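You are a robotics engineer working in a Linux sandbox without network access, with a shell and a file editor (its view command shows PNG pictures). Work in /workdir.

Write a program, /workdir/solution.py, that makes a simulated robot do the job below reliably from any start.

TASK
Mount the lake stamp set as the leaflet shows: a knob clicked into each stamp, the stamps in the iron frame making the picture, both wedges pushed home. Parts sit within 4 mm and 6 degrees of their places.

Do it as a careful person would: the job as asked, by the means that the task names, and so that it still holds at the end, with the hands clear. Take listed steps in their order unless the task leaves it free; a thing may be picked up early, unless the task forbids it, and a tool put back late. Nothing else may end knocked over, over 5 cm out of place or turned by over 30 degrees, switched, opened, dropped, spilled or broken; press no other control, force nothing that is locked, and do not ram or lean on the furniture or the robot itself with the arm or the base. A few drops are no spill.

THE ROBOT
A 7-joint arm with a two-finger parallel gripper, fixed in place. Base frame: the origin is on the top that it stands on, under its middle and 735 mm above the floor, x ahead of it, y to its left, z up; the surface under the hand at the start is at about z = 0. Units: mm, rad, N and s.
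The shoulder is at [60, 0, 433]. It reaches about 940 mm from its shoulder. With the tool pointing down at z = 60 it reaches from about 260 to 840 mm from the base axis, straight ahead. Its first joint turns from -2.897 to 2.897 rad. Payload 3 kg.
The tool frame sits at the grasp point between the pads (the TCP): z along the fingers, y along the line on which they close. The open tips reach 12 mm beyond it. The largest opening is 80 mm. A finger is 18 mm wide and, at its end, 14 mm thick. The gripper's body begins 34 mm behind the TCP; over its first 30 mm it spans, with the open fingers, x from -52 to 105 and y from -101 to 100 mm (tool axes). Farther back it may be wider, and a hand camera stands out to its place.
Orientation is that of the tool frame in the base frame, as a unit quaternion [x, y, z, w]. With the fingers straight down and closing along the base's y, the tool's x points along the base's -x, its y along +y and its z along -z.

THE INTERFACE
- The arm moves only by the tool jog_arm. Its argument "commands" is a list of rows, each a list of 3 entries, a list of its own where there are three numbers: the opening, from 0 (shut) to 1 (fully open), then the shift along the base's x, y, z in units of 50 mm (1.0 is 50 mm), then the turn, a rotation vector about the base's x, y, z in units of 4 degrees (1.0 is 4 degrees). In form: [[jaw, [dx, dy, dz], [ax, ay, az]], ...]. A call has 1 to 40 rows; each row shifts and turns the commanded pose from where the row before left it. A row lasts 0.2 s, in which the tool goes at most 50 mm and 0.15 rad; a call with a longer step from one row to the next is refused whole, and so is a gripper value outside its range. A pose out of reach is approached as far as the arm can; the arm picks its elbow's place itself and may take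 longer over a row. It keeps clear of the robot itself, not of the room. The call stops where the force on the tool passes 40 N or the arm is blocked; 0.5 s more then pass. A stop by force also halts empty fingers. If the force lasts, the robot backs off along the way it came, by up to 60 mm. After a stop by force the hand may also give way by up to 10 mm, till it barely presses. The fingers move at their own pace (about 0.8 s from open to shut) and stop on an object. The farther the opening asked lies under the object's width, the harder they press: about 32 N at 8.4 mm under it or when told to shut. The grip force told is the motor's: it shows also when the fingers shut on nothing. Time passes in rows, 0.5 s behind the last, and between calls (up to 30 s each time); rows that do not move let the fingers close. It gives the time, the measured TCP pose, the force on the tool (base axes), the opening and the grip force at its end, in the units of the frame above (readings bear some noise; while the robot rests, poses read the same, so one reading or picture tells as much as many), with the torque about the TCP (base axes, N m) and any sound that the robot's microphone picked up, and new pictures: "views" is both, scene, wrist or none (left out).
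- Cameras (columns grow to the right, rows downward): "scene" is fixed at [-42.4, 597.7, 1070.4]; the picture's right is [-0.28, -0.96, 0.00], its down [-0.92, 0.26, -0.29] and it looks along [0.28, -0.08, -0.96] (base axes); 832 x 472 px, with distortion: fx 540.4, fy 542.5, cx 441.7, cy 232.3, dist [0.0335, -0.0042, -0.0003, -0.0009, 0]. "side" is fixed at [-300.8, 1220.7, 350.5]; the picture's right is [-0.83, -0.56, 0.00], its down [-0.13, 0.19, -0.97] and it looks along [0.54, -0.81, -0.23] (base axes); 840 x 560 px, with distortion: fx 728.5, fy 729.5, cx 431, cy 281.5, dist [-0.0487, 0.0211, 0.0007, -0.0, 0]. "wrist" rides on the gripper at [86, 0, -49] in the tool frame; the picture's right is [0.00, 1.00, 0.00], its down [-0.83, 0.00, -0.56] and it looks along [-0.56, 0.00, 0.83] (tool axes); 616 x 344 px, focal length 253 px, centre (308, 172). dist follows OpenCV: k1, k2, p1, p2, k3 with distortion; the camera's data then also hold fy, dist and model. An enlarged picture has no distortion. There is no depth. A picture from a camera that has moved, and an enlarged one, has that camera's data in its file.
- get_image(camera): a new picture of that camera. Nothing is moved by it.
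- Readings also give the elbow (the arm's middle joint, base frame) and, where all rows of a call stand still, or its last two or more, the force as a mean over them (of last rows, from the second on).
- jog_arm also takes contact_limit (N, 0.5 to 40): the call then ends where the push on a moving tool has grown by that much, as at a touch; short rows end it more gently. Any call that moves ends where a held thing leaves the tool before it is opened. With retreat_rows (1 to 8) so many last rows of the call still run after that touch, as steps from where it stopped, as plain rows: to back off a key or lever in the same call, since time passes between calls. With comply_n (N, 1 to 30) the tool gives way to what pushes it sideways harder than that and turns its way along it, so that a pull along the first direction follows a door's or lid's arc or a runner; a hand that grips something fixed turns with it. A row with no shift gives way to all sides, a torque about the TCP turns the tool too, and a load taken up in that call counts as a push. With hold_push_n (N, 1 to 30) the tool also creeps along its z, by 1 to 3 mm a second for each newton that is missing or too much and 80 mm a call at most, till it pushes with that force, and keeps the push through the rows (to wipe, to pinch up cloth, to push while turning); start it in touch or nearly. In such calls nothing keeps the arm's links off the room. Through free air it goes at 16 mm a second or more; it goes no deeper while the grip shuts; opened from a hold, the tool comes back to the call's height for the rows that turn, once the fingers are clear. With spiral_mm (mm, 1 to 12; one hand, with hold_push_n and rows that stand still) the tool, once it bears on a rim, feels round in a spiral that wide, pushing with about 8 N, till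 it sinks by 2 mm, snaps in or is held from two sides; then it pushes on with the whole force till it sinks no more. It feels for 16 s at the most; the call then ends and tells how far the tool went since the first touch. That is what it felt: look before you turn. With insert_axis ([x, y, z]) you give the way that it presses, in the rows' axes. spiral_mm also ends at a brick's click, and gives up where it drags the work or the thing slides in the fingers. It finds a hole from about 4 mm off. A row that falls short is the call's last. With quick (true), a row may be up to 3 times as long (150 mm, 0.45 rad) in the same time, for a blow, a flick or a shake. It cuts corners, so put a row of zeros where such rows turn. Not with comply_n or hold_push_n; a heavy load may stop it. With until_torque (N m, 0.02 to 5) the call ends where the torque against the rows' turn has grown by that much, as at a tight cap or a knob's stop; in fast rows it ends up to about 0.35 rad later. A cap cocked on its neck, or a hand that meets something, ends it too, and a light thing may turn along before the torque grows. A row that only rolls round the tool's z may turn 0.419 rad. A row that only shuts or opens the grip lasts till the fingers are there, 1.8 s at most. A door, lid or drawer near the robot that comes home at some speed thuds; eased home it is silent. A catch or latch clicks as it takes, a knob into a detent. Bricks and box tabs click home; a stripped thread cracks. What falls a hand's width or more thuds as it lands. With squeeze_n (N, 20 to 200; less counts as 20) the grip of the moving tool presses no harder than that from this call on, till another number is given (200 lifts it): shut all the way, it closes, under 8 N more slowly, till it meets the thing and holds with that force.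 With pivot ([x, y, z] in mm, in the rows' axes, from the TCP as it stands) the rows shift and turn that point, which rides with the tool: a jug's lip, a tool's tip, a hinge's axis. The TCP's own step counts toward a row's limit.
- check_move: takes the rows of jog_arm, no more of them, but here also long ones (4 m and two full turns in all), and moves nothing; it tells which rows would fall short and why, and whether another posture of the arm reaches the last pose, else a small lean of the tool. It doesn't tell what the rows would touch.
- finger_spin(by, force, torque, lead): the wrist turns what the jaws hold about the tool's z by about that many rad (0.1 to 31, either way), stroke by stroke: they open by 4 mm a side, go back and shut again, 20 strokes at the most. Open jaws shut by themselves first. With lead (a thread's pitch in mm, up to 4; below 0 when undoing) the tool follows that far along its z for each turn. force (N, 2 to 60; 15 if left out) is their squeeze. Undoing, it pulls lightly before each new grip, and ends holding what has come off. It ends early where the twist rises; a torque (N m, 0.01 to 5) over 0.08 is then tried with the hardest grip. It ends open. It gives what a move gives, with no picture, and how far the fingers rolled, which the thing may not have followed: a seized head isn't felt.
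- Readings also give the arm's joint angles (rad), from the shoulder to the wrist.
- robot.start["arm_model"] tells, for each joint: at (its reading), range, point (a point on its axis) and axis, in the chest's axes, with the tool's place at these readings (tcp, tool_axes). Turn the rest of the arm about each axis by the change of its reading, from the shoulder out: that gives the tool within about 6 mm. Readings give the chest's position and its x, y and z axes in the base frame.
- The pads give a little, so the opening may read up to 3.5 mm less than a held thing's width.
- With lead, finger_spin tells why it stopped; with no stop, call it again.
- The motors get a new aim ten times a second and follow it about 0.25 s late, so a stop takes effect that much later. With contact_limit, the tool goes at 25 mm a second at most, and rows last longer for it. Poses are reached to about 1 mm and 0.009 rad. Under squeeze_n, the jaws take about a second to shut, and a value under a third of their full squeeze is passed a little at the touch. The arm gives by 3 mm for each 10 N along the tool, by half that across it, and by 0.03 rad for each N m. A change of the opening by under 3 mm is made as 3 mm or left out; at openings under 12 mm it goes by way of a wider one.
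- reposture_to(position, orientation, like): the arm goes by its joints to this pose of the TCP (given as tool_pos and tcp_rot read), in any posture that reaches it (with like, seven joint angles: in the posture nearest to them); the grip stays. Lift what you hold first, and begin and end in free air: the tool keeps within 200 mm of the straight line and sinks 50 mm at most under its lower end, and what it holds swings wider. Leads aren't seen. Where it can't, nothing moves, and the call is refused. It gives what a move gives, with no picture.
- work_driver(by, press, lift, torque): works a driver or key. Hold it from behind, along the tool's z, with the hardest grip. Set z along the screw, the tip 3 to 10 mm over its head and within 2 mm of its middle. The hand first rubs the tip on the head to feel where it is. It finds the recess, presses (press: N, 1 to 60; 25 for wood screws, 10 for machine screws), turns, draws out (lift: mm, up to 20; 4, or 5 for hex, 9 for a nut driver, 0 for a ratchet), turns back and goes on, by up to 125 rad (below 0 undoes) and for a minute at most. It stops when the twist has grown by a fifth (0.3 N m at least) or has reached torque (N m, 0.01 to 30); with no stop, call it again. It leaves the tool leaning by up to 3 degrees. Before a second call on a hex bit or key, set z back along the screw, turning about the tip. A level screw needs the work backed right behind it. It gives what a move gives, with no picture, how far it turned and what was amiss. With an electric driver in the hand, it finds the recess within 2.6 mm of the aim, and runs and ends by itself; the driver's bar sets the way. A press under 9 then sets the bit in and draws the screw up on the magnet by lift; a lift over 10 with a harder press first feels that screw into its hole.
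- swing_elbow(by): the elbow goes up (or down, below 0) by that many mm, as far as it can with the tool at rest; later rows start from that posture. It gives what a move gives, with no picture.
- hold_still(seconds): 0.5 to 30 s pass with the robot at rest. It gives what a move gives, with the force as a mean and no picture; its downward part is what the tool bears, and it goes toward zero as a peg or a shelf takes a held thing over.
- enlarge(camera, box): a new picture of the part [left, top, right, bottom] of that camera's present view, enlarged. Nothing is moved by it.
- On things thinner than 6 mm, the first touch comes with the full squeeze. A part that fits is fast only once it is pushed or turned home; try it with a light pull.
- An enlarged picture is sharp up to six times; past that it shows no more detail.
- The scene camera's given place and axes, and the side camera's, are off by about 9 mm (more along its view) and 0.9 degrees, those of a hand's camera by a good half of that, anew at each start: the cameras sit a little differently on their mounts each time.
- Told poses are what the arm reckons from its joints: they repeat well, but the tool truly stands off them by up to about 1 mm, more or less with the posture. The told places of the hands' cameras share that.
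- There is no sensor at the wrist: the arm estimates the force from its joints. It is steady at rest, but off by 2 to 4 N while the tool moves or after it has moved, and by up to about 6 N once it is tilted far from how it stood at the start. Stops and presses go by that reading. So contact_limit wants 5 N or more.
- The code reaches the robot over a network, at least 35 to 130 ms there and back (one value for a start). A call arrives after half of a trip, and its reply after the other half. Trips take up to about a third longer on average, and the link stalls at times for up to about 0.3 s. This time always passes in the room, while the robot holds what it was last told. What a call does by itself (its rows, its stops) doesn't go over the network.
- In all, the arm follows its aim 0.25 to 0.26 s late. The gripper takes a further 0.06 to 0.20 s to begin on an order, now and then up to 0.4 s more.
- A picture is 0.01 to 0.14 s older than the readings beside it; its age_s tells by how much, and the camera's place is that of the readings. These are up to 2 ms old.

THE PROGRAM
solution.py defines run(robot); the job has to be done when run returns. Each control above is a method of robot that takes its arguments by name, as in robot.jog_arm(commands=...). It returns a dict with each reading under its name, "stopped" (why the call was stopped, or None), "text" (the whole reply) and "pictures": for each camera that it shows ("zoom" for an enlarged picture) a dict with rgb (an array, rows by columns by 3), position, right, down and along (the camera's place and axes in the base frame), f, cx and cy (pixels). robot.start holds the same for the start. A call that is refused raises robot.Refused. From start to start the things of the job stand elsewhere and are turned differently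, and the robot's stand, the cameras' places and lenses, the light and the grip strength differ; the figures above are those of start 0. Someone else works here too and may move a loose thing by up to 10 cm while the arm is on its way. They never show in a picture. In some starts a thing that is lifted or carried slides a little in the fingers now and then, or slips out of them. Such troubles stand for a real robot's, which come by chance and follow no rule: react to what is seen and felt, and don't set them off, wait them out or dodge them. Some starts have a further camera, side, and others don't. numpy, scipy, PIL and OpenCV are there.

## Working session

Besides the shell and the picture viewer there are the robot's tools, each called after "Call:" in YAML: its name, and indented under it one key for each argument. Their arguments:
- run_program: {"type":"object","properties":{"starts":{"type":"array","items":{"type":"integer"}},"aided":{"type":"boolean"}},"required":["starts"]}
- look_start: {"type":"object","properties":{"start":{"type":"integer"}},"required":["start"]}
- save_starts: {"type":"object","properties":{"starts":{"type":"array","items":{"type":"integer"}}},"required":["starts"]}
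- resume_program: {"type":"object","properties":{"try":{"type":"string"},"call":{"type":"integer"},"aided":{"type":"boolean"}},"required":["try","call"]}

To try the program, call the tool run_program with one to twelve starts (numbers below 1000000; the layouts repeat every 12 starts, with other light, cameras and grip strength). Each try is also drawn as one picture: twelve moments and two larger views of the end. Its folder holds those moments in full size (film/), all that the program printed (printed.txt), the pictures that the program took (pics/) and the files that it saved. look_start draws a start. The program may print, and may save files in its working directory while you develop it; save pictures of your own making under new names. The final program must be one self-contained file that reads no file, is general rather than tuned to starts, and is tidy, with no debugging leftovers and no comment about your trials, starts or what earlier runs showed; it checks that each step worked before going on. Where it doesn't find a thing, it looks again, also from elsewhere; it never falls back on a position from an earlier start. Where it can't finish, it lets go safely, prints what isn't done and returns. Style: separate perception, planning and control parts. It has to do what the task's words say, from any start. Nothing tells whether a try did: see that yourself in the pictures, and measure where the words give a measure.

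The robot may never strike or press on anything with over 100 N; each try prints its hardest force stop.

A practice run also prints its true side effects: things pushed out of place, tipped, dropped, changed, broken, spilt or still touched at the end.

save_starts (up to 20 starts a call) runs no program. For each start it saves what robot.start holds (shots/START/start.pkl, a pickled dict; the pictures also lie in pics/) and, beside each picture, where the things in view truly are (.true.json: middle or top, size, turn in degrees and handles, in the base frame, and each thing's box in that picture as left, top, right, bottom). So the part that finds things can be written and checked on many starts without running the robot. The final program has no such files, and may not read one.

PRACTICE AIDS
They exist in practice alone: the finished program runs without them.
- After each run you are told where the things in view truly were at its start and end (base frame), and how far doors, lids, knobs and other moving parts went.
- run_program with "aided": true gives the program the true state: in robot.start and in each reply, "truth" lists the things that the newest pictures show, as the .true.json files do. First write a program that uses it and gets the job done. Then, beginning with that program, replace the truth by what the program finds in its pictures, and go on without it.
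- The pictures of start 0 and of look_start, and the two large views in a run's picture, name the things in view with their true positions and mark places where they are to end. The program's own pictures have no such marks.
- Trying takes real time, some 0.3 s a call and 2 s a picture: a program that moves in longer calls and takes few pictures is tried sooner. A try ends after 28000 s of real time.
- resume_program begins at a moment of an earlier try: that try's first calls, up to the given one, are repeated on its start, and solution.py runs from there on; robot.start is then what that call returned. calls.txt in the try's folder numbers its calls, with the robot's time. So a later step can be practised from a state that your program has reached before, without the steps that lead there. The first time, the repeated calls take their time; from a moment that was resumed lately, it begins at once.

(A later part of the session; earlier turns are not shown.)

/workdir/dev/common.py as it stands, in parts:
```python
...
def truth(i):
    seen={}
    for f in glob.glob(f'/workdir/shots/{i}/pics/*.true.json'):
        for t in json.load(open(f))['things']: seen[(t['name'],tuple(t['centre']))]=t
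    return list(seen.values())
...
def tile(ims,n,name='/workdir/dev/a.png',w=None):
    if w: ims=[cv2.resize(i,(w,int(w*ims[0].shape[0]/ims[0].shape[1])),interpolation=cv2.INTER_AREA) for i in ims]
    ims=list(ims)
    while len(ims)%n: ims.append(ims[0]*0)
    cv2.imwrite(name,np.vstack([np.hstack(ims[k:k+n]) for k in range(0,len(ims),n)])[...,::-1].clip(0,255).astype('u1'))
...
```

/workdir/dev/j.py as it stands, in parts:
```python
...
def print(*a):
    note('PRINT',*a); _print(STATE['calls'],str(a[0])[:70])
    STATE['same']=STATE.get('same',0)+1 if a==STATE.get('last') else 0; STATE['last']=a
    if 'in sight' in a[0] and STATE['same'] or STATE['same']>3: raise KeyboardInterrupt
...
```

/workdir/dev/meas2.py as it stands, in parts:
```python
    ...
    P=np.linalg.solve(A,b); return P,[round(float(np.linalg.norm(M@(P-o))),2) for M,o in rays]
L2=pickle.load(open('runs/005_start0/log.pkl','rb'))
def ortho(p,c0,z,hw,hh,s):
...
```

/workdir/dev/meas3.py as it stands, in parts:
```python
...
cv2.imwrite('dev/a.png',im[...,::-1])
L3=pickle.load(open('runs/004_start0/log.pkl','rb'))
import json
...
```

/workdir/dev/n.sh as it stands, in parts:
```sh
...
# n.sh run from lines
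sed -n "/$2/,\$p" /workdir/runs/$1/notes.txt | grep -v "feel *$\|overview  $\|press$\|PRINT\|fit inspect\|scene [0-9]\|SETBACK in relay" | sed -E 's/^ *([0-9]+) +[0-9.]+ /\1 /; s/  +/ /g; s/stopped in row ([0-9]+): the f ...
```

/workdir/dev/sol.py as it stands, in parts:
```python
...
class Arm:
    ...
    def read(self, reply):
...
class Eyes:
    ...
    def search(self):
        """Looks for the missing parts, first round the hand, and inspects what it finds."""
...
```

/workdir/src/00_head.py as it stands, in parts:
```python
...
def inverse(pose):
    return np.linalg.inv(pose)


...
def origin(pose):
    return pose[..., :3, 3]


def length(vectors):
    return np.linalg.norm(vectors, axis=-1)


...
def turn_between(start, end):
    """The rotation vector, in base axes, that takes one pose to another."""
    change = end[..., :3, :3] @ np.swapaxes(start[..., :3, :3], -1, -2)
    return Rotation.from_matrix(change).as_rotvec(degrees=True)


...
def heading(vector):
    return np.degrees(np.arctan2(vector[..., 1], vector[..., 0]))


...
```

```bash
cd /workdir/runs; grep "fit check_held" 02[2-6]*/notes.txt | grep -v "long\|short" | sed -E 's/notes.txt: *//; s/ +[0-9]+\.[0-9] +fit check_held//; s/  +/ /g; s/at \[[^]]*\]//' | python3 -c "
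import sys,re
n=0
for l in sys.stdin:
    m=re.search(r'tt (\d+) SLIDE \[(.*)\]',l); n+=1
    if m:
        v=[float(x) for x in m.group(2).split()]
        if int(m.group(1))>2 or abs(v[0])>2.2 or abs(v[1])>2.2 or abs(v[2])>2.2: print(l.strip()[:150])
print(n)"; sed -n '505,1000p' 026_start31/notes.txt | grep "stand$\|click_knob\|feel ->\|grip\|check knob\|accept\|PRINT\|lay_down$" | sed -E 's/^ *([0-9]+) +[0-9.]+ /\1 /; s/  +/ /g; s/f \[.*//' | cut -c1-120 | awk '{ if ($2=="feel") printf " %s",$4; else printf "\n%s",$0 }' | head -120
```

```text
022_start1/289 bird m0.74  tilt 0.7 moved [ 0.1 0. -2.5] 0.4 err [-0.5 0.7 0.5] tt 1 SLIDE [-0.7 -0.6 -3. ] #30
022_start1/763 shore m0.71  tilt 3.9 moved [-0.8 -0. 0.8] 3.6 err [-0. 0.5 1.1] tt 4 SLIDE [-0.5 0.8 -0.4] #79
022_start3/548 peak m0.63  tilt 4.1 moved [ 1.1 -0. -1.8] 4.3 err [ 0.7 -0.1 -0. ] tt 4 SLIDE [ 0.1 -0.4 -1.8] #57
024_start3/864 shore m0.80  tilt 0.7 moved [-0.3 -0. -3.7] 1.1 err [ 0.2 -0.7 0.3] tt 0 SLIDE [ 0.7 0.5 -4. ] #83
025_start2/657 ripple m0.79  tilt 0.8 moved [ 0.1 -0.1 0.4] 0.4 err [1.2 0.1 0.2] tt 3 SLIDE [ 0.2 -1.2 0.2] #66
025_start2/699 shore m0.89  tilt 3.1 moved [ 0.7 -0. 0.6] 3.0 err [ 1.1 -0.2 0.9] tt 3 SLIDE [-0.1 -0.4 -0.3] #71
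025_start2/721 bay m0.57  tilt 4.0 moved [-1. 0. 0.4] 4.2 err [-0.9 -0.6 1. ] tt 4 SLIDE [ 0.6 0.1 -0.6] #74
025_start4/889 ripple m0.90  tilt 4.3 moved [-1. -0. -0.] 4.3 err [-0.3 0.2 -0.1] tt 5 SLIDE [ 0.3 -0.7 0. ] #87
025_start4/959 ripple m0.88  tilt 4.3 moved [ 1.1 -0.1 0.3] 4.5 err [1.4 0.2 1.1] tt 4 SLIDE [ 0.3 -0.3 -0.8] #93
025_start4/1135 ripple m0.73  tilt 4.1 moved [-1. -0.1 0.4] 4.3 err [0.4 0.1 0.1] tt 4 SLIDE [-0.2 1.4 0.3] #108
025_start4/1169 ripple m0.05  tilt 1.2 moved [-0.3 -0.2 -0. ] 1.4 err [0.4 0.1 4.5] tt 3 SLIDE [ 0.3 -0.8 -4.6] #111
025_start4/1203 ripple m0.89  tilt 2.1 moved [-0.6 -0.1 -0.2] 2.3 err [ 0.4 -0.2 0.2] tt 3 SLIDE [-0.1 -1. -0.4] #114
025_start6/196 treetop m0.64  tilt 0.3 moved [ 0. 0. -3.3] 0.1 err [-0. -0.4 0.2] tt 0 SLIDE [ 0.4 0.3 -3.6] #21
025_start6/686 ripple m0.87  tilt 0.8 moved [ 0.1 -0.2 -3.7] 0.8 err [ 0.2 -0.5 0. ] tt 1 SLIDE [-0.1 -0.3 -3.7] #70
025_start7/789 bay m0.39  tilt 0.6 moved [-0.2 0.1 0.2] 0.9 err [ 1.5 -0.1 -0.3] tt 5 SLIDE [0.2 1.7 0.5] #83
025_start8/235 cloud m0.79  tilt 1.2 moved [-0.2 -0.2 -6.5] 1.2 err [-0.1 -0.8 -0.1] tt 1 SLIDE [ 0.4 -0.4 -6.4] #24
025_start8/731 ripple m0.70  tilt 5.4 moved [ 0.8 -1. -0.4] 5.3 err [1. 0.1 0.4] tt 6 SLIDE [-0.9 -0.6 -0.7] #72
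025_start8/775 bay m0.51  tilt 0.6 moved [-0.1 0. 0.2] 0.5 err [ 1.3 -0.3 -0.8] tt 3 SLIDE [-0.7 1.3 0.9] #78
025_start9/699 bay m0.57  tilt 4.1 moved [-1. 0.1 0.4] 4.0 err [-0.5 0.6 -0. ] tt 4 SLIDE [-0.5 0.5 0.5] #74
026_start24/497 peak m0.86  tilt 0.5 moved [-0. 0. -2.4] 0.2 err [1.3 0.9 0.1] tt 1 SLIDE [ 0.9 -1.4 -2.5] #96
026_start26/261 bird m0.69  tilt 1.1 moved [ 0.1 -0.2 -5.6] 0.7 err [-0. -0.9 0.1] tt 1 SLIDE [-0.1 -0.7 -5.7] #61
026_start27/1160 bay m0.82  tilt 3.6 moved [-2.2 -0.6 -0.5] 3.6 err [ 0.4 0.2 -1.4] tt 9 SLIDE [ 0.1 -2.7 0.9] #226
026_start28/426 trunk m0.90  tilt 0.8 moved [ 0.1 0.1 -5.9] 0.5 err [-0.8 -0.3 0.3] tt 0 SLIDE [ 0.4 -0.9 -6.2] #85
026_start30/197 treetop m0.88  tilt 0.4 moved [-0.1 -0.2 -0.4] 0.5 err [ 1.8 -2. 1.2] tt 1 SLIDE [ 0. -2.7 -1.7] #50
026_start31/295 cloud m0.88  tilt 0.2 moved [-0. 0. 0.1] 0.1 err [-0. 0.5 2.4] tt 0 SLIDE [-0. -0.5 -2.3] #67
026_start31/1064 peak m0.60  tilt 0.2 moved [-0.1 -0.1 -2.1] 0.2 err [0.2 0.3 1.2] tt 0 SLIDE [-0.3 0.3 -3.2] #193
239

767 accept True knob m0.89 at [-171.5 -119.9 13.4] tilt 81 err [0. 0.2 1.2] tt 81
774 grip knob cost 0.8 open 31.0 tilt 50
778 fit check knob m0.91 at [-171.7 -120.3 13.4] tilt 81.0 moved [-0.4 0.2 -0. ] 0.0 err [-0.4 0.4 1.2] tt 81 #139 0.3
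782 stand
784 PRINT bird knob: the part has slipped out of the fingers
795 accept True knob m0.89 at [-169.4 -126.7 14.5] tilt 90 err [-0.6 0.8 1.3] tt 90
802 grip knob cost 2.5 open 32.7 tilt 50
806 fit check knob m0.90 at [-169.7 -126.8 14.5] tilt 90.0 moved [-0.2 0.3 -0. ] 0.1 err [-0.8 1.1 1.3] tt 90 #146 1.0
810 stand 2.9
816 grip knob cost 1.0 open 31.0 tilt 0
820 fit check knob m0.86 at [306.6 61.3 28.5] tilt 0.0 moved [ 1.4 -1.5 -0. ] 1.3 err [ 1.6 -1.2 3.3] tt 0 #147 0.4
824 click_knob bird 13.2 12.2 11.2 10.8 10.1 4.8 8.0
849 SETBACK in click_knob the knob has missed its hole
849 PRINT bird knob: the knob has missed its hole
850 stand 2.6
862 accept True knob m0.89 at [108.1 56.4 20.8] tilt 122 err [-0.3 0.8 0.7] tt 121
875 accept True bird m0.90 at [57.8 34.8 21. ] tilt 0 err [-0.1 1.1 1.8] tt 0 0.3 0.4
889 accept True bird m0.91 at [57.4 42.9 21. ] tilt 0 err [0. 0.8 1.8] tt 0 1.9 3.8
910 accept True bird m0.87 at [47.7 44.1 21. ] tilt 0 err [-0.2 0.6 1.8] tt 0
917 grip knob cost 3.6 open 30.8 tilt 15
921 fit check knob m0.83 at [106.5 57.1 20.9] tilt 121.7 moved [0.6 1.7 0. ] 0.7 err [0.3 2.5 0.7] tt 121 #166 0.8
925 lay_down 0.4
937 accept True knob m0.88 at [-169.4 -121.6 13.4] tilt 81 err [0.4 0. 1.2] tt 81
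937 grip knob cost 0.9 open 31.0 tilt 50
941 fit check knob m0.91 at [-169.8 -122.1 13.4] tilt 81.0 moved [-0.5 0.4 -0. ] 0.0 err [-0.1 0.4 1.2] tt 81 #170 0.3
945 stand 9.6 9.6 0.6
957 grip knob cost 0.8 open 31.0 tilt 0
961 fit check knob m0.91 at [-110.9 124.9 28.5] tilt 0.0 moved [ 0.1 -4.1 -0. ] 1.2 err [1.3 0.7 1.3] tt 0 #171 0.7
965 click_knob bird 1.5
986 grip trunk cost 1.0 open 63.0 tilt 0
990 SETBACK in grip the trunk stamp is not where it was
990 PRINT trunk stamp: the trunk stamp is not where it was
996 accept True trunk m0.95 at [138.1 -22.1 16. ] tilt 0 err [-0.1 0.9 1.8] tt 0
1009 accept True treetop m0.92 at [-53.3 42.4 21. ] tilt 0 err [-0.3 -0. 1.8] tt 0
1009 grip trunk cost 1.0 open 63.0 tilt 0 1.1 0.6
1031 accept True trunk m0.96 at [-59.7 -0.1 21. ] tilt 0 err [-0. 0.5 1.8] tt 0
1031 grip hillside cost 0.8 open 80.0 tilt 1 0.6 0.4
1053 accept True hillside m0.92 at [ 1.4 0.3 21. ] tilt 0 err [0.1 0.5 1.8] tt 0
1053 grip peak cost 0.8 open 51.0 tilt 0 0.7 0.4
1075 accept True peak m0.95 at [57.1 2. 19.7] tilt 0 err [ 0.3 -0.1 0.6] tt 0
1082 grip knob cost 2.6 open 24.0 tilt 15
1087 fit check knob m0.85 at [175.9 80.5 14.5] tilt 90.0 moved [-16.6 -2.4 -0. ] 2.7 #202 0.7
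1091 stand 1.0
1097 grip knob cost 1.0 open 31.0 tilt 0
1101 fit check knob m0.79 at [306.5 61.9 30.4] tilt 0.0 moved [ 2. -1.4 -0.1] 0.3 #203 0.7
1105 click_knob trunk 12.4 12.3 11.6 11.6 11.2 11.0 10.8
1130 SETBACK in click_knob the knob has missed its hole
1130 PRINT trunk knob: the knob has missed its hole
1131 stand 13.7 13.8 13.5 13.3 12.7 12.5 11.9
1156 PRINT putting back: the knob has missed its hole
1156 lay_down 11.8
1168 accept True knob m0.90 at [-171.6 -117. 13.4] tilt 81
1181 accept True trunk m0.97 at [-60.8 1.5 21. ] tilt 0 err [0.5 0.6 1.8] tt 0
1181 grip knob cost 0.8 open 31.0 tilt 50
1185 fit check knob m0.91 at [-172.2 -117.3 13.4] tilt 81.0 moved [-0.3 0.6 -0. ] 0.1 #216 0.7
1189 stand 0.9
1195 grip knob cost 0.8 open 31.0 tilt 0
1199 fit check knob m0.47 at [209.7 61.6 28.5] tilt 0.2 moved [ 1.8 -4.6 -0. ] 1.2 #217
1199 SETBACK in grip the knob is not where it was
1199 PRINT trunk knob: the knob is not where it was
1205 accept True knob m0.85 at [204.9 74.7 14.5] tilt 90
1218 accept True cloud m0.91 at [-0.5 41.6 21. ] tilt 0 err [0.3 0.2 1.8] tt 0
1218 grip knob cost 2.5 open 27.0 tilt 0 0.6
1226 lay_down 1.2
1238 accept True knob m0.90 at [-175.4 -118. 13.4] tilt 81
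1238 grip knob cost 1.0 open 31.0 tilt 30
1242 fit check knob m0.79 at [-175.9 -116.9 13.3] tilt 81.0 moved [ 1.1 0.6 -0.1] 0.5 #232 0.2
1246 stand 10.8 10.6 10.7 10.6 10.6 10.7 10.7
1270 PRINT trunk knob: the knob has missed its hole
1271 stand 10.9 10.7 10.8 10.7 10.7 10.7 10.5
1295 PRINT putting back: the part has slipped out of the fingers
1295 lay_down 0.5
1307 accept False knob m0.00 at [-174.7 -119.5 13.4] tilt 81
1317 accept True knob m0.86 at [-133.6 123.8 25.3] tilt 81
1324 grip knob cost 3.4 open 32.7 tilt 15
1328 fit check knob m0.24 at [322.6 157.2 13.3] tilt 80.9 moved [-2.5 -3.8 -0.1] 9.5 #245
1328 SETBACK in grip the knob is not where it was
1328 PRINT trunk knob: the knob is not where it was
1334 accept True knob m0.86 at [332.5 144.3 9.5] tilt 65
1341 grip knob cost 1.9 open 31.0 tilt 0
1345 fit check knob m0.70 at [332.3 144.7 9.5] tilt 65.1 moved [ 0.3 0.3 -0.1] 0.2 #255 0.2
1349 stand 0.5
1355 grip knob cost 1.0 open 31.0 tilt 0
1360 fit check knob m0.87 at [306.6 62.8 28.5] tilt 0.0 moved [ 2.9 -1.5 -0. ] 3.0 #256 0.3
1364 click_knob trunk
1366 SETBACK in click_knob the part has slipped out of the fingers
1366 PRINT trunk knob: the part has slipped out of the fingers
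```

```bash
cd /workdir/runs/026_start31; ls | head -30; ls film; ls pics | wc -l; ls pics | tail -3; python3 - <<'E'
import sys; sys.path.insert(0,'/workdir/dev')
from common import *
for t in truth(7): 
    if 'knob' not in t['name'] and 'stamp' not in t['name']: print(t)
E
```

```text
calls.txt
end.pkl
film
film.png
fits.pkl
notes.txt
pics
printed.txt
scene1.pkl
scene10.pkl
scene11.pkl
scene12.pkl
scene13.pkl
scene14.pkl
scene15.pkl
scene16.pkl
scene17.pkl
scene18.pkl
scene19.pkl
scene2.pkl
scene20.pkl
scene21.pkl
scene22.pkl
scene23.pkl
scene24.pkl
scene25.pkl
scene26.pkl
scene27.pkl
scene28.pkl
scene29.pkl
00_0s.png
01_80s.png
02_199s.png
03_405s.png
04_800s.png
05_1105s.png
06_1363s.png
07_1866s.png
08_2546s.png
09_3135s.png
10_3668s.png
11_4083s.png
762
994_zoom.png
997_zoom.json
997_zoom.png
{'name': 'short wedge', 'centre': [433.0, 215.0, 39.0], 'size': [112.0, 8.0, 66.0], 'yaw': -90.0, 'tilt': 0, 'foot_top_z': [6.0, 72.0], 'box': [435, 143, 465, 170]}
{'name': 'long wedge', 'centre': [183.0, 430.0, 39.0], 'size': [167.0, 8.0, 66.0], 'yaw': -90.0, 'tilt': 0, 'foot_top_z': [6.0, 72.0], 'box': [438, 241, 486, 290]}
```

```bash
cd /workdir/dev; cat > t.py <<'E'
from common import *
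import os,re
D='/workdir/runs/026_start31/'
def view_at(n,cam):
    j=json.load(open(D+'pics/%s.json'%n)); return j
fs=sorted(glob.glob(D+'pics/*wrist.png'),key=lambda f:int(os.path.basename(f).split('_')[0])); print([os.path.basename(f)[:-10] for f in fs])
print(open(fs[-1][:-4]+'.json').read()[:600])
for k in (1,8,9,10,11,12,13,20,30):
    d=pickle.load(open(D+'scene%d.pkl'%k,'rb')); print(k,d['calls'],origin(d['kit']),heading(d['kit'][:3,0]))
a=cv2.imread(D+'film/00_0s.png');b=cv2.imread(D+'film/08_2546s.png'); print(a.shape)
tile([a[...,::-1],b[...,::-1]],2)
E
python3 t.py
```

```text
['000', '007', '011', '016', '020', '025', '031', '036', '041', '045', '065', '070', '075', '080', '085', '090', '211', '216', '264', '590', '717', '846', '1378', '1439', '1807', '1811', '1815', '1819', '1823', '1827', '1831', '1835', '1839', '1843', '1847', '1851', '1855', '1859', '1871', '1879', '1885', '1891', '1895', '1899', '1909', '1913', '1917', '1921', '1925', '1929', '1933', '2001']
{"position": [186.0, 535.7, 355.8], "right": [-0.9991, -0.0403, 0.0057], "down": [-0.0377, 0.9691, 0.2437], "along": [-0.0153, 0.2433, -0.9698], "f": 252.9, "cx": 308.0, "cy": 172.0, "age_s": 0.115}
1 193 [305.08 430.11   1.84] -90.08252579448559
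8 326 [303.9  430.61   1.84] -90.18979698735002
9 350 [303.9  430.61   1.84] -90.18979698735002
10 357 [303.9  430.61   1.84] -90.18979698735002
11 404 [303.9  430.61   1.84] -90.18979698735002
12 442 [303.9  430.61   1.84] -90.18979698735002
13 523 [303.9  430.61   1.84] -90.18979698735002
20 608 [310.54 430.27   1.84] -87.42052622223696
30 802 [310.54 430.27   1.84] -87.42052622223696
(400, 640, 3)
```

View /workdir/dev/a.png

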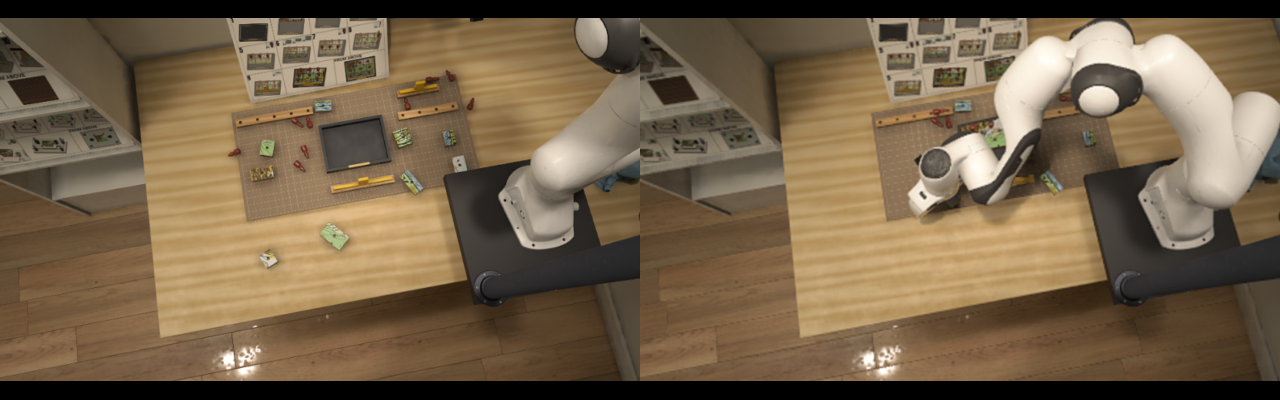

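```bash
cd /workdir; cd dev; cat > t.py <<'E'
from common import *
for d in sorted(glob.glob('/workdir/runs/02*')):
    try:
        a=pickle.load(open(d+'/scene1.pkl','rb'))['kit']; b=pickle.load(open(d+'/end.pkl','rb'))['kit']
        print(d[14:],origin(a),origin(inverse(a)@b),turn_between(a,b)[2].round(2))
    except Exception as e: pass
E
python3 t.py; cat ../src/21_frame*
```

```text
022_start1 [305.01 430.07   0.99] [ 0. -0.  0.] 0.0
022_start16 [254.37 480.26   0.55] [0. 0. 0.] 0.0
022_start2 [304.72 329.95   0.82] [-0.  0.  0.] 0.0
022_start3 [304.52 429.71   0.7 ] [-0.  0.  0.] 0.0
023_start3 [304.52 429.81   0.84] [-0.46  1.08  0.  ] -0.13
024_start3 [304.48 429.84   0.72] [2.43 1.63 0.  ] -0.16
025_start0 [305.21 430.26   1.46] [-0.42 -1.21  0.  ] -0.05
025_start2 [304.91 330.12   0.74] [0. 0. 0.] 0.0
025_start4 [255.   480.51   0.76] [ 0. -0.  0.] 0.0
025_start5 [519.65  88.57   0.71] [-0. -0.  0.] 0.0
025_start6 [519.19  88.24   0.8 ] [-1.11  0.43  0.  ] -0.26
025_start7 [305.18 429.67   0.47] [0. 0. 0.] 0.0
025_start8 [520.12  88.19   0.3 ] [0. 0. 0.] 0.0
025_start9 [253.87 430.22   0.65] [-0.  0.  0.] 0.0
026_start24 [305.6  430.9    0.99] [-0.53  1.19  0.  ] -0.08
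026_start25 [304.51 429.93   0.74] [0. 0. 0.] 0.0
026_start26 [305.08 330.12   0.46] [0. 0. 0.] 0.0
026_start27 [304.96 430.21   0.49] [ 0. -0.  0.] 0.0
026_start28 [254.68 479.89   0.69] [ 0. -0.  0.] 0.0
026_start29 [519.23  88.48   1.04] [0. 0. 0.] 0.0
026_start30 [519.81  88.2    0.97] [0. 0. 0.] 0.0
026_start31 [305.08 430.11   1.84] [-0.17  5.63  0.  ] 2.8
026_start32 [519.45  88.28   0.4 ] [-0. -0.  0.] 0.0
026_start33 [254.5  429.85   0.78] [0. 0. 0.] 0.0
026_start34 [519.49  88.54   0.66] [0. 0. 0.] 0.0
026_start35 [519.    88.82   0.51] [0. 0. 0.] 0.0

# ======================================================================================
# Perception: the iron frame, the leaflet and the hand camera's mount
# ======================================================================================

PAD_TIP, PAD_SEAM = 9.3, 49.3


def spot_kit(view, middle=(300, 200), half=800, step=4.0):
    """The kit's rough pose, from the grey frame between the yellow wedges, and a score for it."""
    rgb, seen, points = view.plan(np.array([*middle, FRAME_TOP]), half, step)
    grey, yellow = greyness(rgb) * seen, yellowness(rgb) * seen
    ticks = np.arange(-320, 321, step)
    grid = np.stack(np.meshgrid(ticks, ticks), -1)

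    def patch(local, x, y, width, depth):
        inside = (np.abs(local - (x, y)) <= (width / 2, depth / 2)).all(-1)
        return inside.astype(np.float32)

    def contrast(local, x, y, width, depth, rim):
        core = patch(local, x, y, width, depth)
        ring = patch(local, x, y, width + 2 * rim, depth + 2 * rim) - core
        return core / core.sum() - ring / ring.sum()

    best = (-1.0, None)
    for angle in range(0, 360, 3):
        local = grid @ turn(z=angle)[:2, :2]
        wedges = sum(contrast(local, *origin(WEDGE_RESTS[name])[:2], design.size[0], 30, 25)
                     for name, design in WEDGES.items())
        score = cv2.filter2D(grey, -1, contrast(local, 0, 0, *FRAME_OUTER, 20), borderType=0)
        score += 0.7 * cv2.filter2D(yellow, -1, wedges, borderType=0)
        peak = np.unravel_index(score.argmax(), score.shape)
        if score[peak] > best[0]:
            best = (float(score[peak]), shift(*points[peak][:2]) @ turn(z=angle))
    return best[1], best[0]


def rim_points(width, depth, y=0.0, spacing=9.0):
    """Points along a rectangle on the frame's top, and their outward normals."""
    points, normals = [], []
    for normal in ((1, 0, 0), (-1, 0, 0), (0, 1, 0), (0, -1, 0)):
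        normal = np.array(normal, float)
        along = np.cross((0, 0, 1), normal)
        out, half = np.abs([normal, along]) @ (width / 2, depth / 2, 0)
        for offset in np.linspace(2.5 - half, half - 2.5, max(3, int(2 * half / spacing))):
            points.append(normal * out + along * offset + (0, y, FRAME_TOP))
            normals.append(normal)
    return np.array(points), np.array(normals)


def frame_edges(view, kit):
    """Points on the frame's edges that stand out in this view, and the way to their warm side."""
    outer, outward = rim_points(*FRAME_OUTER)
    camera = place(inverse(kit), origin(view.pose))
    wall = (FRAME_OUTER[1] - FRAME_MOUTH[1]) / 2
    brass, off_brass = rim_points(BRASS_WIDTH, wall, (wall - FRAME_OUTER[1]) / 2, 5.0)
    away = ((camera - outer) * outward).sum(1) < 0
    points, normals = np.vstack([outer[away], brass]), np.vstack([outward[away], -off_brass])
    keep = (points[:, 1] > -71) | (np.abs(points[:, 0]) > 34)
    return points[keep], normals[keep]


def pad_edges():
    """Points on the edges of the open fingers' dark pads, and the way to their light side."""
    tip = [((9, y, PAD_TIP), (0, 0, 1)) for y in np.linspace(43, 47, 6)]
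    seam = [((9, PAD_SEAM, z), (0, 1, 0)) for z in np.linspace(-3, 7, 6)]
    edges = np.array(tip + seam, float)
    return np.swapaxes(np.concatenate([edges, edges * (1, -1, 1)]), 0, 1)


def edge_offsets(image, pixels, normals, reach):
    """How far along each normal the image rises fastest, and how fast."""
    steps = np.arange(-reach, reach + 0.1, 0.125)
    along = np.column_stack([-normals[:, 1], normals[:, 0]])
    line = pixels[:, None] + steps[:, None] * normals[:, None]
    profile = np.mean([sample(image, line + k * along[:, None]) for k in range(-3, 4)], axis=0)
    slope = cv2.GaussianBlur(np.gradient(profile, axis=1), (21, 1), 4.0) * 8
    peak = slope.argmax(1)
    inside = (peak > 0) & (peak < len(steps) - 1)
    return steps[peak], slope.max(1) * inside


def best_slide(image, pixels, normals, reach):
    """The shift in the picture that lays these edge points best on rising edges."""
    rise_y, rise_x = np.gradient(blurred(image, 2.0))
    ticks = np.arange(-reach, reach + 1, 1.5)
    slides = np.stack(np.meshgrid(ticks, ticks), -1).reshape(-1, 2)
    spots = pixels + slides[:, None]
    rise = sample(rise_x, spots) * normals[:, 0] + sample(rise_y, spots) * normals[:, 1]
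    return slides[np.clip(rise, -4, 4).sum(1).argmax()]


class Edges:
    """Where a view shows the edges through some points; these lie in the plane with axis facing."""

    def __init__(self, view, image, pose, points, normals, facing, reach, slide=0.0):
        spots, pixels = place(pose, points), view.project(place(pose, points))
        along = unit(view.project(place(pose, points + np.cross(facing, normals))) - pixels)
        across = np.column_stack([-along[:, 1], along[:, 0]])
        across *= np.sign(((view.project(place(pose, points + normals)) - pixels) * across).sum(1))[:, None]
        scale = view.scale(spots)
        if slide:
            pixels = pixels + best_slide(image, pixels, across, slide * scale.mean())
        offsets, rise = edge_offsets(image, pixels, across, max(2.0, reach * scale.mean()))
        shown = view.shows(pixels, 6)
        keep = shown & (rise > 1.0)
        self.view, self.points, self.sought = view, points[keep], shown.sum()
        self.pixels = (pixels + offsets[:, None] * across)[keep]
        self.across = (across / scale[:, None])[keep]

    def misses(self, pose, camera=None):
        """How far, in mm, the points lie off their edges with the body in this pose."""
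        pixels = self.view.project(place(pose, self.points), camera)
        return ((pixels - self.pixels) * self.across).sum(1)


def fit_frame(shots, steady, kit, depth):
    """The kit's pose and the camera's pose on the tool, from pictures of the frame and the pads.

    The shots are pairs of a picture and the tool's pose; steady shows the open fingers. Depth is
    a first guess at how far the camera is off along its view. Also gives the share of edge points
    that were found in their place.
    """
    def unpack(x):
        return kit @ shift(*x[:3]) @ turn(z=x[3]), CAMERA @ nudge(x[4:])

    def misses(x):
        now_kit, camera = unpack(x)
        return np.concatenate([0.3 * x / spread] + [3 * edges.misses(np.eye(4), camera) for edges in pads]
                              + [edges.misses(now_kit, tool @ camera) for edges, tool in rims])

    x, spread = np.eye(10)[6] * depth, np.array([30, 30, 0.5, 10, 3, 3, 8, 0.4, 0.4, 0.4])
    for stage, reach in enumerate((5.0, 4.0, 2.5, 2.5, 1.5, 1.0, 1.0)):
        slide = (45, 16, 0)[min(stage, 2)]
        now_kit, camera = unpack(x)
        rims, pads = [], []
        for picture, tool in shots:
            view = View(picture, tool @ camera)
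            image = view.rgb[..., 0] - view.rgb[..., 2] * (stage < 4)
            edges = Edges(view, image, now_kit, *frame_edges(view, now_kit), (0, 0, 1), reach, slide)
            rims.append((edges, tool))
        if stage >= 3:
            view = View(steady, camera)
            pads.append(Edges(view, view.rgb.mean(-1), np.eye(4), *pad_edges(), (1, 0, 0), reach))
        fit = least_squares(misses, x, loss="soft_l1" if stage < 5 else "cauchy", f_scale=reach / 2)
        x = fit.x
    found = (np.abs(fit.fun[len(x):]) < 0.8).sum()
    return *unpack(x), found / max(40, sum(edges.sought for edges in [*pads, *dict(rims)]))


def follow_frame(views, kit):
    """The kit's pose, should its mat have slid a little; None if the frame's edges are unclear."""
    step = np.zeros(6)
    for reach, slide in ((3.0, 10), (2.0, 0), (1.0, 0)):
        now = kit @ nudge(step)
        rims = [Edges(view, view.rgb[..., 0] - view.rgb[..., 2] * (reach > 1), now, *frame_edges(view, now),
                      (0, 0, 1), reach, slide) for view in views]

        def misses(x):
            return 2 * np.concatenate([edges.misses(kit @ nudge(x)) for edges in rims])

        step = best_step(misses, (10, 10, 0.01, 0.01, 0.01, 3), step, "cauchy")
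    clear = (np.abs(misses(step)) < 1.4).sum() > 0.45 * sum(edges.sought for edges in rims)
    return kit @ shift(*step[:2]) @ turn(z=step[5]) if clear else None


def fit_leaflet(views, kit):
    """The leaflet's pose, from its white border against the table and its own shaded sides."""
    half, along = LEAFLET_WIDTH / 2, np.linspace(0, 1, 20)[:, None]
    rim = np.vstack([(-half + 8, 0, 0) + along * (2 * half - 16, 0, 0)] +
                    [(side * half, 0, 8) + along * (0, 0, 120) for side in (-1, 1)])
    inward = np.repeat([(0, 0, 3), (3, 0, 0), (-3, 0, 0)], len(along), axis=0)

    def contrasts(poses, view):
        tone = tones(view.rgb) * np.float32([1, 2, 2])
        spots = [view.project(place(poses, rim + k * inward)) for k in (1.6, 0.8, -0.8, -3)]
        deep, inner, outer, beyond = (sample(tone, pixels) for pixels in spots)
        step = np.minimum(length(inner - outer), length(inner - beyond)) - length(inner - deep)
        paper = ramp(inner[..., 1:].sum(-1), 0.7, 0.45) * ramp(inner[..., 0], 4.0, 4.4)
        return (np.clip(step, 0, 0.4) * paper * view.shows(spots[2])).sum(1)

    pose = kit @ shift(*origin(LEAFLET_REST))
    ahead = [shift(y=y) @ turn(z=yaw) for y in range(-12, 61, 2) for yaw in np.arange(-4, 4.1, 0.5)]
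    aside = [shift(x) for x in range(-150, 151, 2)]
    for moves in (ahead, aside, ahead):
        poses = pose @ np.array(moves)
        pose = poses[sum(contrasts(poses @ LEAFLET_LEAN, view) for view in views).argmax()]
    return pose @ LEAFLET_LEAN
```

```bash
cd /workdir; grep -l spiral runs/*/calls.txt; head -3 runs/024_start3/calls.txt | cut -c1-200; grep -n "follow\|accept True short\|accept True long\|check short\|check long\|check knob.*tilt 0" runs/024_start3/notes.txt | sed -E 's/  +/ /g' | cut -c1-150
```

```text
1 0.1 s get_image
2 2.9 s jog_arm
3 3.1 s check_move
6: 45 60.8 accept True short m0.82 at [214.6 128.6 37.2] tilt 1 err [-0.2 0. -1.1] tt 0
8: 51 73.3 accept True long m0.83 at [ 0.1 -121.9 37.8] tilt 1 err [-0.5 -0.1 -0.4] tt 0
132: 326 572.6 fit check knob m0.91 at [-215.8 125.6 28.5] tilt 0.0 moved [ 0.6 0.8 -0. ] 0.3 err [-0.6 0.5 0.2] tt 0 #35
167: 380 692.2 fit check knob m0.91 at [-216.6 125.4 28.5] tilt 0.0 moved [ 0.4 1.6 -0. ] 1.5 err [0.2 1.2 0.2] tt 0 #40
195: 424 774.4 follow (array([-0. , -0.1, 0. ]), np.float64(-0.09))
257: 501 919.5 follow (array([0.1, 0.1, 0. ]), np.float64(-0.04))
267: 519 956.8 fit check knob m0.87 at [-216.5 123.6 28.5] tilt 0.0 moved [-1.4 1.5 -0. ] 0.8 err [-1.6 0.2 0.2] tt 0 #47
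341: 638 1174.2 fit check knob m0.86 at [-216. 124.4 28.5] tilt 0.0 moved [-0.6 1. -0. ] 0.9 #61
371: 682 1252.4 follow (array([-0.1, 0.1, 0. ]), np.float64(0.03))
394: 721 1339.9 fit check knob m0.87 at [-216. 124.3 28.5] tilt 0.0 moved [-0.7 1. -0. ] 0.8 #68
429: 775 1440.2 fit check knob m0.84 at [-215.4 124.2 28.5] tilt 0.0 moved [-0.8 0.4 -0. ] 0.1 err [-1. 1. 0.2] tt 0 #73
524: 925 1695.5 follow (array([-0.1, 0.3, 0. ]), np.float64(-0.15))
534: 943 1735.1 fit check knob m0.86 at [-115.1 124.7 28.5] tilt 0.0 moved [-0.3 0.1 -0. ] 0.4 err [-0.6 0.8 0.2] tt 0 #91
576:1005 1886.1 fit check knob m0.79 at [155.1 61.5 28.5] tilt 0.0 moved [ 1.5 -0.1 -0. ] 0.1 #96
621:1069 2014.2 follow (array([0.2, 0.7, 0. ]), np.float64(-0.19))
637:1097 2070.2 follow (array([-0. , 0.6, 0. ]), np.float64(-0.16))
653:1125 2129.3 follow (array([-0.3, 0.8, 0. ]), np.float64(-0.15))
663:1143 2167.6 fit check knob m0.81 at [305.8 61.1 28.5] tilt 0.0 moved [ 1.1 -0.8 -0. ] 0.2 #106
677:1162 2198.2 fit check short m0.86 at [215.2 129.8 37.1] tilt 0.9 moved [ 1.2 -0.6 -0.1] 0.5 err [ 1. -0.5 -1.1] tt 0 #108
689:1179 2225.5 accept True short m0.82 at [140.2 107.5 15.4] tilt 94 err [-0.2 0.4 -0.8] tt 92
691:1186 2236.6 follow (array([-0.2, 0.4, 0. ]), np.float64(-0.07))
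697:1192 2246.1 accept True short m0.82 at [140.5 107.3 15.6] tilt 92 err [-0.4 0.1 -0.7] tt 92
699:1199 2256.9 follow (array([-0.2, 0.3, 0. ]), np.float64(-0.14))
702:1203 2267.6 fit check short m0.83 at [140.1 107.9 15.6] tilt 92.4 moved [0.6 0.4 0. ] 0.2 err [ 0.2 0.6 -0.6] tt 92 #111
710:1214 2286.1 accept True short m0.81 at [143. 108.3 8.6] tilt 92 err [-0.4 -0.4 -0.7] tt 90
712:1221 2302.5 follow (array([2.4, 1.6, 0. ]), np.float64(-0.16))
718:1227 2311.0 accept True short m0.85 at [140.5 107.2 10.1] tilt 92 err [-0.3 -0.6 0.8] tt 90
720:1234 2325.3 follow (array([0.1, 0.1, 0. ]), np.float64(-0.01))
726:1240 2333.6 accept True short m0.79 at [140. 107. 8.9] tilt 93 err [-0.5 -0.1 -0.4] tt 90
728:1247 2347.4 follow (array([ 0.2, -0.4, 0. ]), np.float64(-0.03))
734:1253 2356.9 accept True short m0.79 at [140.3 107.2 8.9] tilt 93 err [-0.3 -0.4 -0.3] tt 90
736:1260 2370.0 follow (array([-0.1, 0. , 0. ]), np.float64(0.07))
742:1266 2379.5 accept True short m0.79 at [140.2 107.1 9. ] tilt 93 err [-0.4 -0.3 -0.3] tt 90
744:1273 2392.2 follow (array([0.2, 0.3, 0. ]), np.float64(0.03))
```

```bash
cd /workdir/dev; awk '$1>=1640 && $1<=2080' ../runs/026_start31/notes.txt | grep -v "feel *$\|overview  $\|press *$\|PRINT\|fit inspect\|scene [0-9]\|SETBACK in relay\|fit review\|fit settled\|jog_arm" | sed -E 's/^ *([0-9]+) +[0-9.]+ /\1 /; s/  +/ /g; s/ heard None//; s/np.float64//; s/array//' | cut -c1-120 | head -90; grep -B6 -A6 "40 N\|passes\|passed" ../runs/026_start33/notes.txt | sed -E 's/  +/ /g' | cut -c1-170 | head -30;  grep "jog_arm" ../runs/026_start33/notes.txt | grep -v "None heard\|changed b" | cut -c1-200
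```

```text
1642 accept True knob m0.86 at [-173.9 -119.7 13.4] tilt 81 err [-0.1 0.3 1.2] tt 81
1642 ===== hillside knob
1642 grip knob cost 0.8 open 31.0 tilt 50
1646 fit check knob m0.90 at [-174. -120. 13.4] tilt 81.0 moved [-0.3 0.1 -0. ] 0.2 err [-0.4 0.4 1.2] tt 81 #328
1648 feel -> 0.2 f [ 0.7 0.6 -1.1] w 30.5
1649 hold w 15.7 of 17.0
1650 stand
1654 feel -> 0.7 f [1.7 0.6 2.9] w 15.7
1656 grip knob cost 1.0 open 31.0 tilt 0
1661 fit check knob m0.82 at [301.4 57.4 28.4] tilt 0.0 moved [-2.8 3.5 -0.1] 1.6 err [-1.6 5. 3.3] tt 0 #329
1663 feel -> 0.9 f [1.4 1.3 0.5] w 30.7
1664 hold w 15.8 of 17.0
1665 click_knob hillside
1669 fit check hillside m0.96 at [ 1. 1.4 21. ] tilt 0.0 moved [1.1 0.4 0. ] 0.3 err [0.2 1.4 1.8] tt 0 #330
1671 feel -> 12.1 f [ 1.2 -0.6 0.2] w 16.0
1674 feel -> 11.4 f [ 2. 0.8 -0.3] w 15.8
1677 feel -> 10.8 f [ 1.7 -0.6 1.2] w 15.8
1680 feel -> 10.0 f [1.4 0. 0.6] w 15.8
1683 feel -> 3.9 f [1.5 0.6 7.5] w 15.8
1691 press -> False z 48.8 f [1.7 1.3 6.5]
1696 feel -> 0.6 f [ 0.9 -0.3 0.1] w 0.0
1704 press -> False z 64.1 f [ 1.2 -0.5 0. ]
1705 SETBACK in click_knob the knob has not clicked into the hillside stamp
1705 ===== hillside knob
1711 accept True knob m0.68 at [ 8.6 -10.7 37.4] tilt 76 err [-0.5 0.1 1.2] tt 80
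1711 review_frame
1718 follow (([-0.4, -0.6, 0. ]), (-0.09))
1724 accept False hillside m0.06 at [ 2.1 -2.5 21. ] tilt 0 err [10.3 10.1 1.8] tt 0
1730 accept True peak m0.95 at [65.2 -3.1 19.7] tilt 0 err [-0.3 1. 0.6] tt 0
1730 search
1787 draw_out
1789 raise_elbow
1790 change_posture 
1791 draw_out
1793 raise_elbow
1794 change_posture 
1799 draw_out
1801 raise_elbow
1807 draw_out
1826 draw_out
1828 raise_elbow
1829 change_posture 
1830 draw_out
1859 nudge? peak [ 8.5 -5.3 -1.3] [-0.5 0.2 0.9]
1859 shove peak cost 1.8 open 0.0 tilt 0 cost 2.0 open 0.0 tilt 0
1864 feel -> 0.5 f [ 1.1 -0.7 0.4] w 0.0
1865 feel -> 0.3 f [ 0.8 -0.3 -1. ] w 0.0
1873 accept True peak m0.95 at [65.8 2.6 19.9] tilt 0 err [0.5 0.7 0.7] tt 0
1873 ===== hillside stamp
1873 review_frame
1880 follow (([-0.2, -0. , 0. ]), (-0.09))
1880 nudge? peak [ 9. 0.4 -1.1] [-0. 0.1 -0. ]
1880 shove peak cost 5.7 open 0.0 tilt 0 cost 5.7 open 0.0 tilt 0
1886 feel -> 0.8 f [1.1 0. 0.5] w 0.0
1887 feel -> 1.3 f [ 2. -1. -0.2] w 0.0
1895 accept True peak m0.90 at [56.7 2.3 21. ] tilt 0 err [-0.2 0.7 1.8] tt 0
1895 ===== hillside stamp
1895 review_frame
1902 follow (([0.1, 0.2, 0. ]), (-0.12))
1902 nudge? knob
1902 relay knob
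1902 grip knob cost 1.7 open 23.9 tilt 15
1906 fit check knob m0.76 at [ -1. -11.4 37.3] tilt 76.2 moved [-1.2 9.6 -0. ] 0.7 err [-0.7 -0.3 1.1] tt 81 #357
1908 feel -> 1.0 f [0.9 1. 1.9] w 23.4
1909 hold w 15.7 of 16.9
1910 lay_down
1914 feel -> 0.6 f [ 2. -1.2 2.1] w 15.7
1922 accept True knob m0.89 at [-173.7 -119.5 13.4] tilt 81 err [0.1 0.1 2.2] tt 81
1922 ===== hillside stamp
1922 search
1932 accept True hillside m0.94 at [ 2.4 -14.1 21. ] tilt 0 err [-0.3 0.2 1.8] tt 0
1932 relay hillside
1932 grip hillside cost 8.5 open 74.5 tilt 0
1936 fit check hillside m0.96 at [ 2.3 -13.5 21. ] tilt 0.0 moved [ 0.6 0.1 -0. ] 0.1 err [0.3 0.3 1.8] tt 0 #363
1938 feel -> 0.4 f [0.2 0.4 0.6] w 74.9
1939 hold w 70.8 of 71.0
1940 lay_down
1944 feel -> 1.1 f [2.6 0.6 0.8] w 70.8
1952 accept True hillside m0.87 at [-202.1 4.2 16. ] tilt 0 err [-0.6 0.3 1.8] tt 0
1952 ===== hillside stamp
1952 relay hillside
1952 grip hillside cost 0.8 open 59.0 tilt 0
1957 fit check hillside m0.92 at [-202.2 4.7 16. ] tilt 0.0 moved [0.5 0.2 0. ] 0.1 err [-0.2 0.5 1.8] tt 0 #366
1959 feel -> 0.8 f [ 1. -0.3 2.5] w 58.8
1960 hold w 44.6 of 45.0
1961 lay_down
1965 feel -> 0.5 f [ 2.2 -0.5 1.5] w 44.6
1973 accept True hillside m0.93 at [-202.8 4.6 16. ] tilt 0 err [-0.3 0.1 1.8] tt 0
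1973 ===== hillside stamp
1973 relay hillside
 576 1035.7 scene 18
 576 1035.7 relay knob
 576 1035.7 grip knob cost 5.0 open 33.9 tilt 25
 580 1049.0 fit check knob m0.88 at [-237.2 166.9 8.5] tilt 90.0 moved [-1.4 -0.4 0. ] 0.4 err [-1.8 -0.8 -1.7] tt 98 #110
 580 1049.0 feel 
 582 1054.0 feel -> 0.9 f [1.8 0.1 0. ] w 33.7
 583 1055.0 ! jog_arm stopped in row 1: the force on the tool passed its heard None f [-1.0, -0.2, 2.2] w 15.5 at [-243.4 176.5 16.4]
 583 1055.0 hold w 15.5 of 19.9
 584 1056.5 lay_down
 587 1067.9 feel 
 589 1072.9 feel -> 1.1 f [-0.7 0. 0.8] w 15.5
 597 1087.1 fit inspect knob m0.90 at [-176.1 -65.7 12.6] tilt 81.4 moved [ 4.8 1.8 -1.8] 2.8 err [-0.3 -0.1 0.3] tt 81 #111
 597 1087.1 fit settled knob m0.89 at [-176. -65.6 13.4] tilt 81.0 moved [ 0.1 -0.1 -0. ] 0.0 err [-0.2 -0.2 1.2] tt 81 #112
 583 1055.0   ! jog_arm stopped in row 1: the force on the tool passed its heard None f [-1.0, -0.2, 2.2] w 15.5 at [-243.4  176.5   16.4]
1017 1853.9 wall 1876 cpu 185 {'w_get_image': 15, 'w_jog_arm': 1397, 'w_check_move': 63, 'w_enlarge': 138}
```

```bash
cd /workdir/dev; cat > t.py <<'E'
from common import *
# shift of the left rack's end and of the mat's left edge between the first and the last film frame
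for d in sorted(glob.glob('/workdir/runs/0*')):
    fs=sorted(glob.glob(d+'/film/[01]*.png'))
    if len(fs)<12: continue
    a=cv2.imread(fs[0],0).astype('f4'); out=[]
    for f in fs[-3:]:
        b=cv2.imread(f,0).astype('f4')
        p=cv2.goodFeaturesToTrack(a.astype('u1'),300,0.02,6)
        q,ok,err=cv2.calcOpticalFlowPyrLK(a.astype('u1'),b.astype('u1'),p,None,winSize=(11,11),maxLevel=1)
        m=length((q-p)[:,0]); good=(ok[:,0]>0)&(err[:,0]<6)
        out.append(int((good&(m>0.5)&(m<4)).sum()))
    if max(out)>4: print(d[14:],out)
E
python3 t.py
```

```text
011_start13 [10, 2, 6]
011_start15 [6, 5, 0]
011_start19 [1, 5, 0]
011_start21 [6, 4, 0]
011_start22 [9, 6, 3]
012_start13 [5, 2, 4]
012_start20 [5, 2, 4]
012_start21 [6, 5, 0]
012_start22 [7, 6, 1]
017_start0 [5, 3, 0]
017_start1 [5, 0, 0]
018_start0 [4, 5, 0]
021_start16 [3, 5, 1]
022_start1 [0, 0, 11]
022_start16 [5, 4, 1]
022_start3 [11, 7, 4]
024_start3 [5, 4, 3]
025_start8 [6, 6, 1]
026_start27 [0, 6, 0]
026_start33 [6, 6, 0]
026_start34 [6, 3, 4]
```

```bash
cd /workdir; grep -l spiral dev/*.py; grep -il "spiral\|felt round" runs/*/printed.txt runs/*/notes.txt 2>/dev/null; cd dev; cat > t.py <<'E'
from common import *
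ims=[]
for d in ('004_start0','005_start0','006_start0','007_start0','008_start0','017_start0','018_start0','019_start0','020_start16'):
    fs=sorted(glob.glob('/workdir/runs/'+d+'/film/[01]*.png'))
    a=cv2.imread(fs[0],0); b=cv2.imread(fs[-1],0)
    im=np.dstack([a,b,b])[60:240,210:500]; im=cv2.resize(im,None,fx=2,fy=2); cv2.putText(im,d,(5,20),0,.7,(255,255,0),2); ims.append(im)
tile(ims,3)
E
python3 t.py
```

```text
dev/e5.py
```

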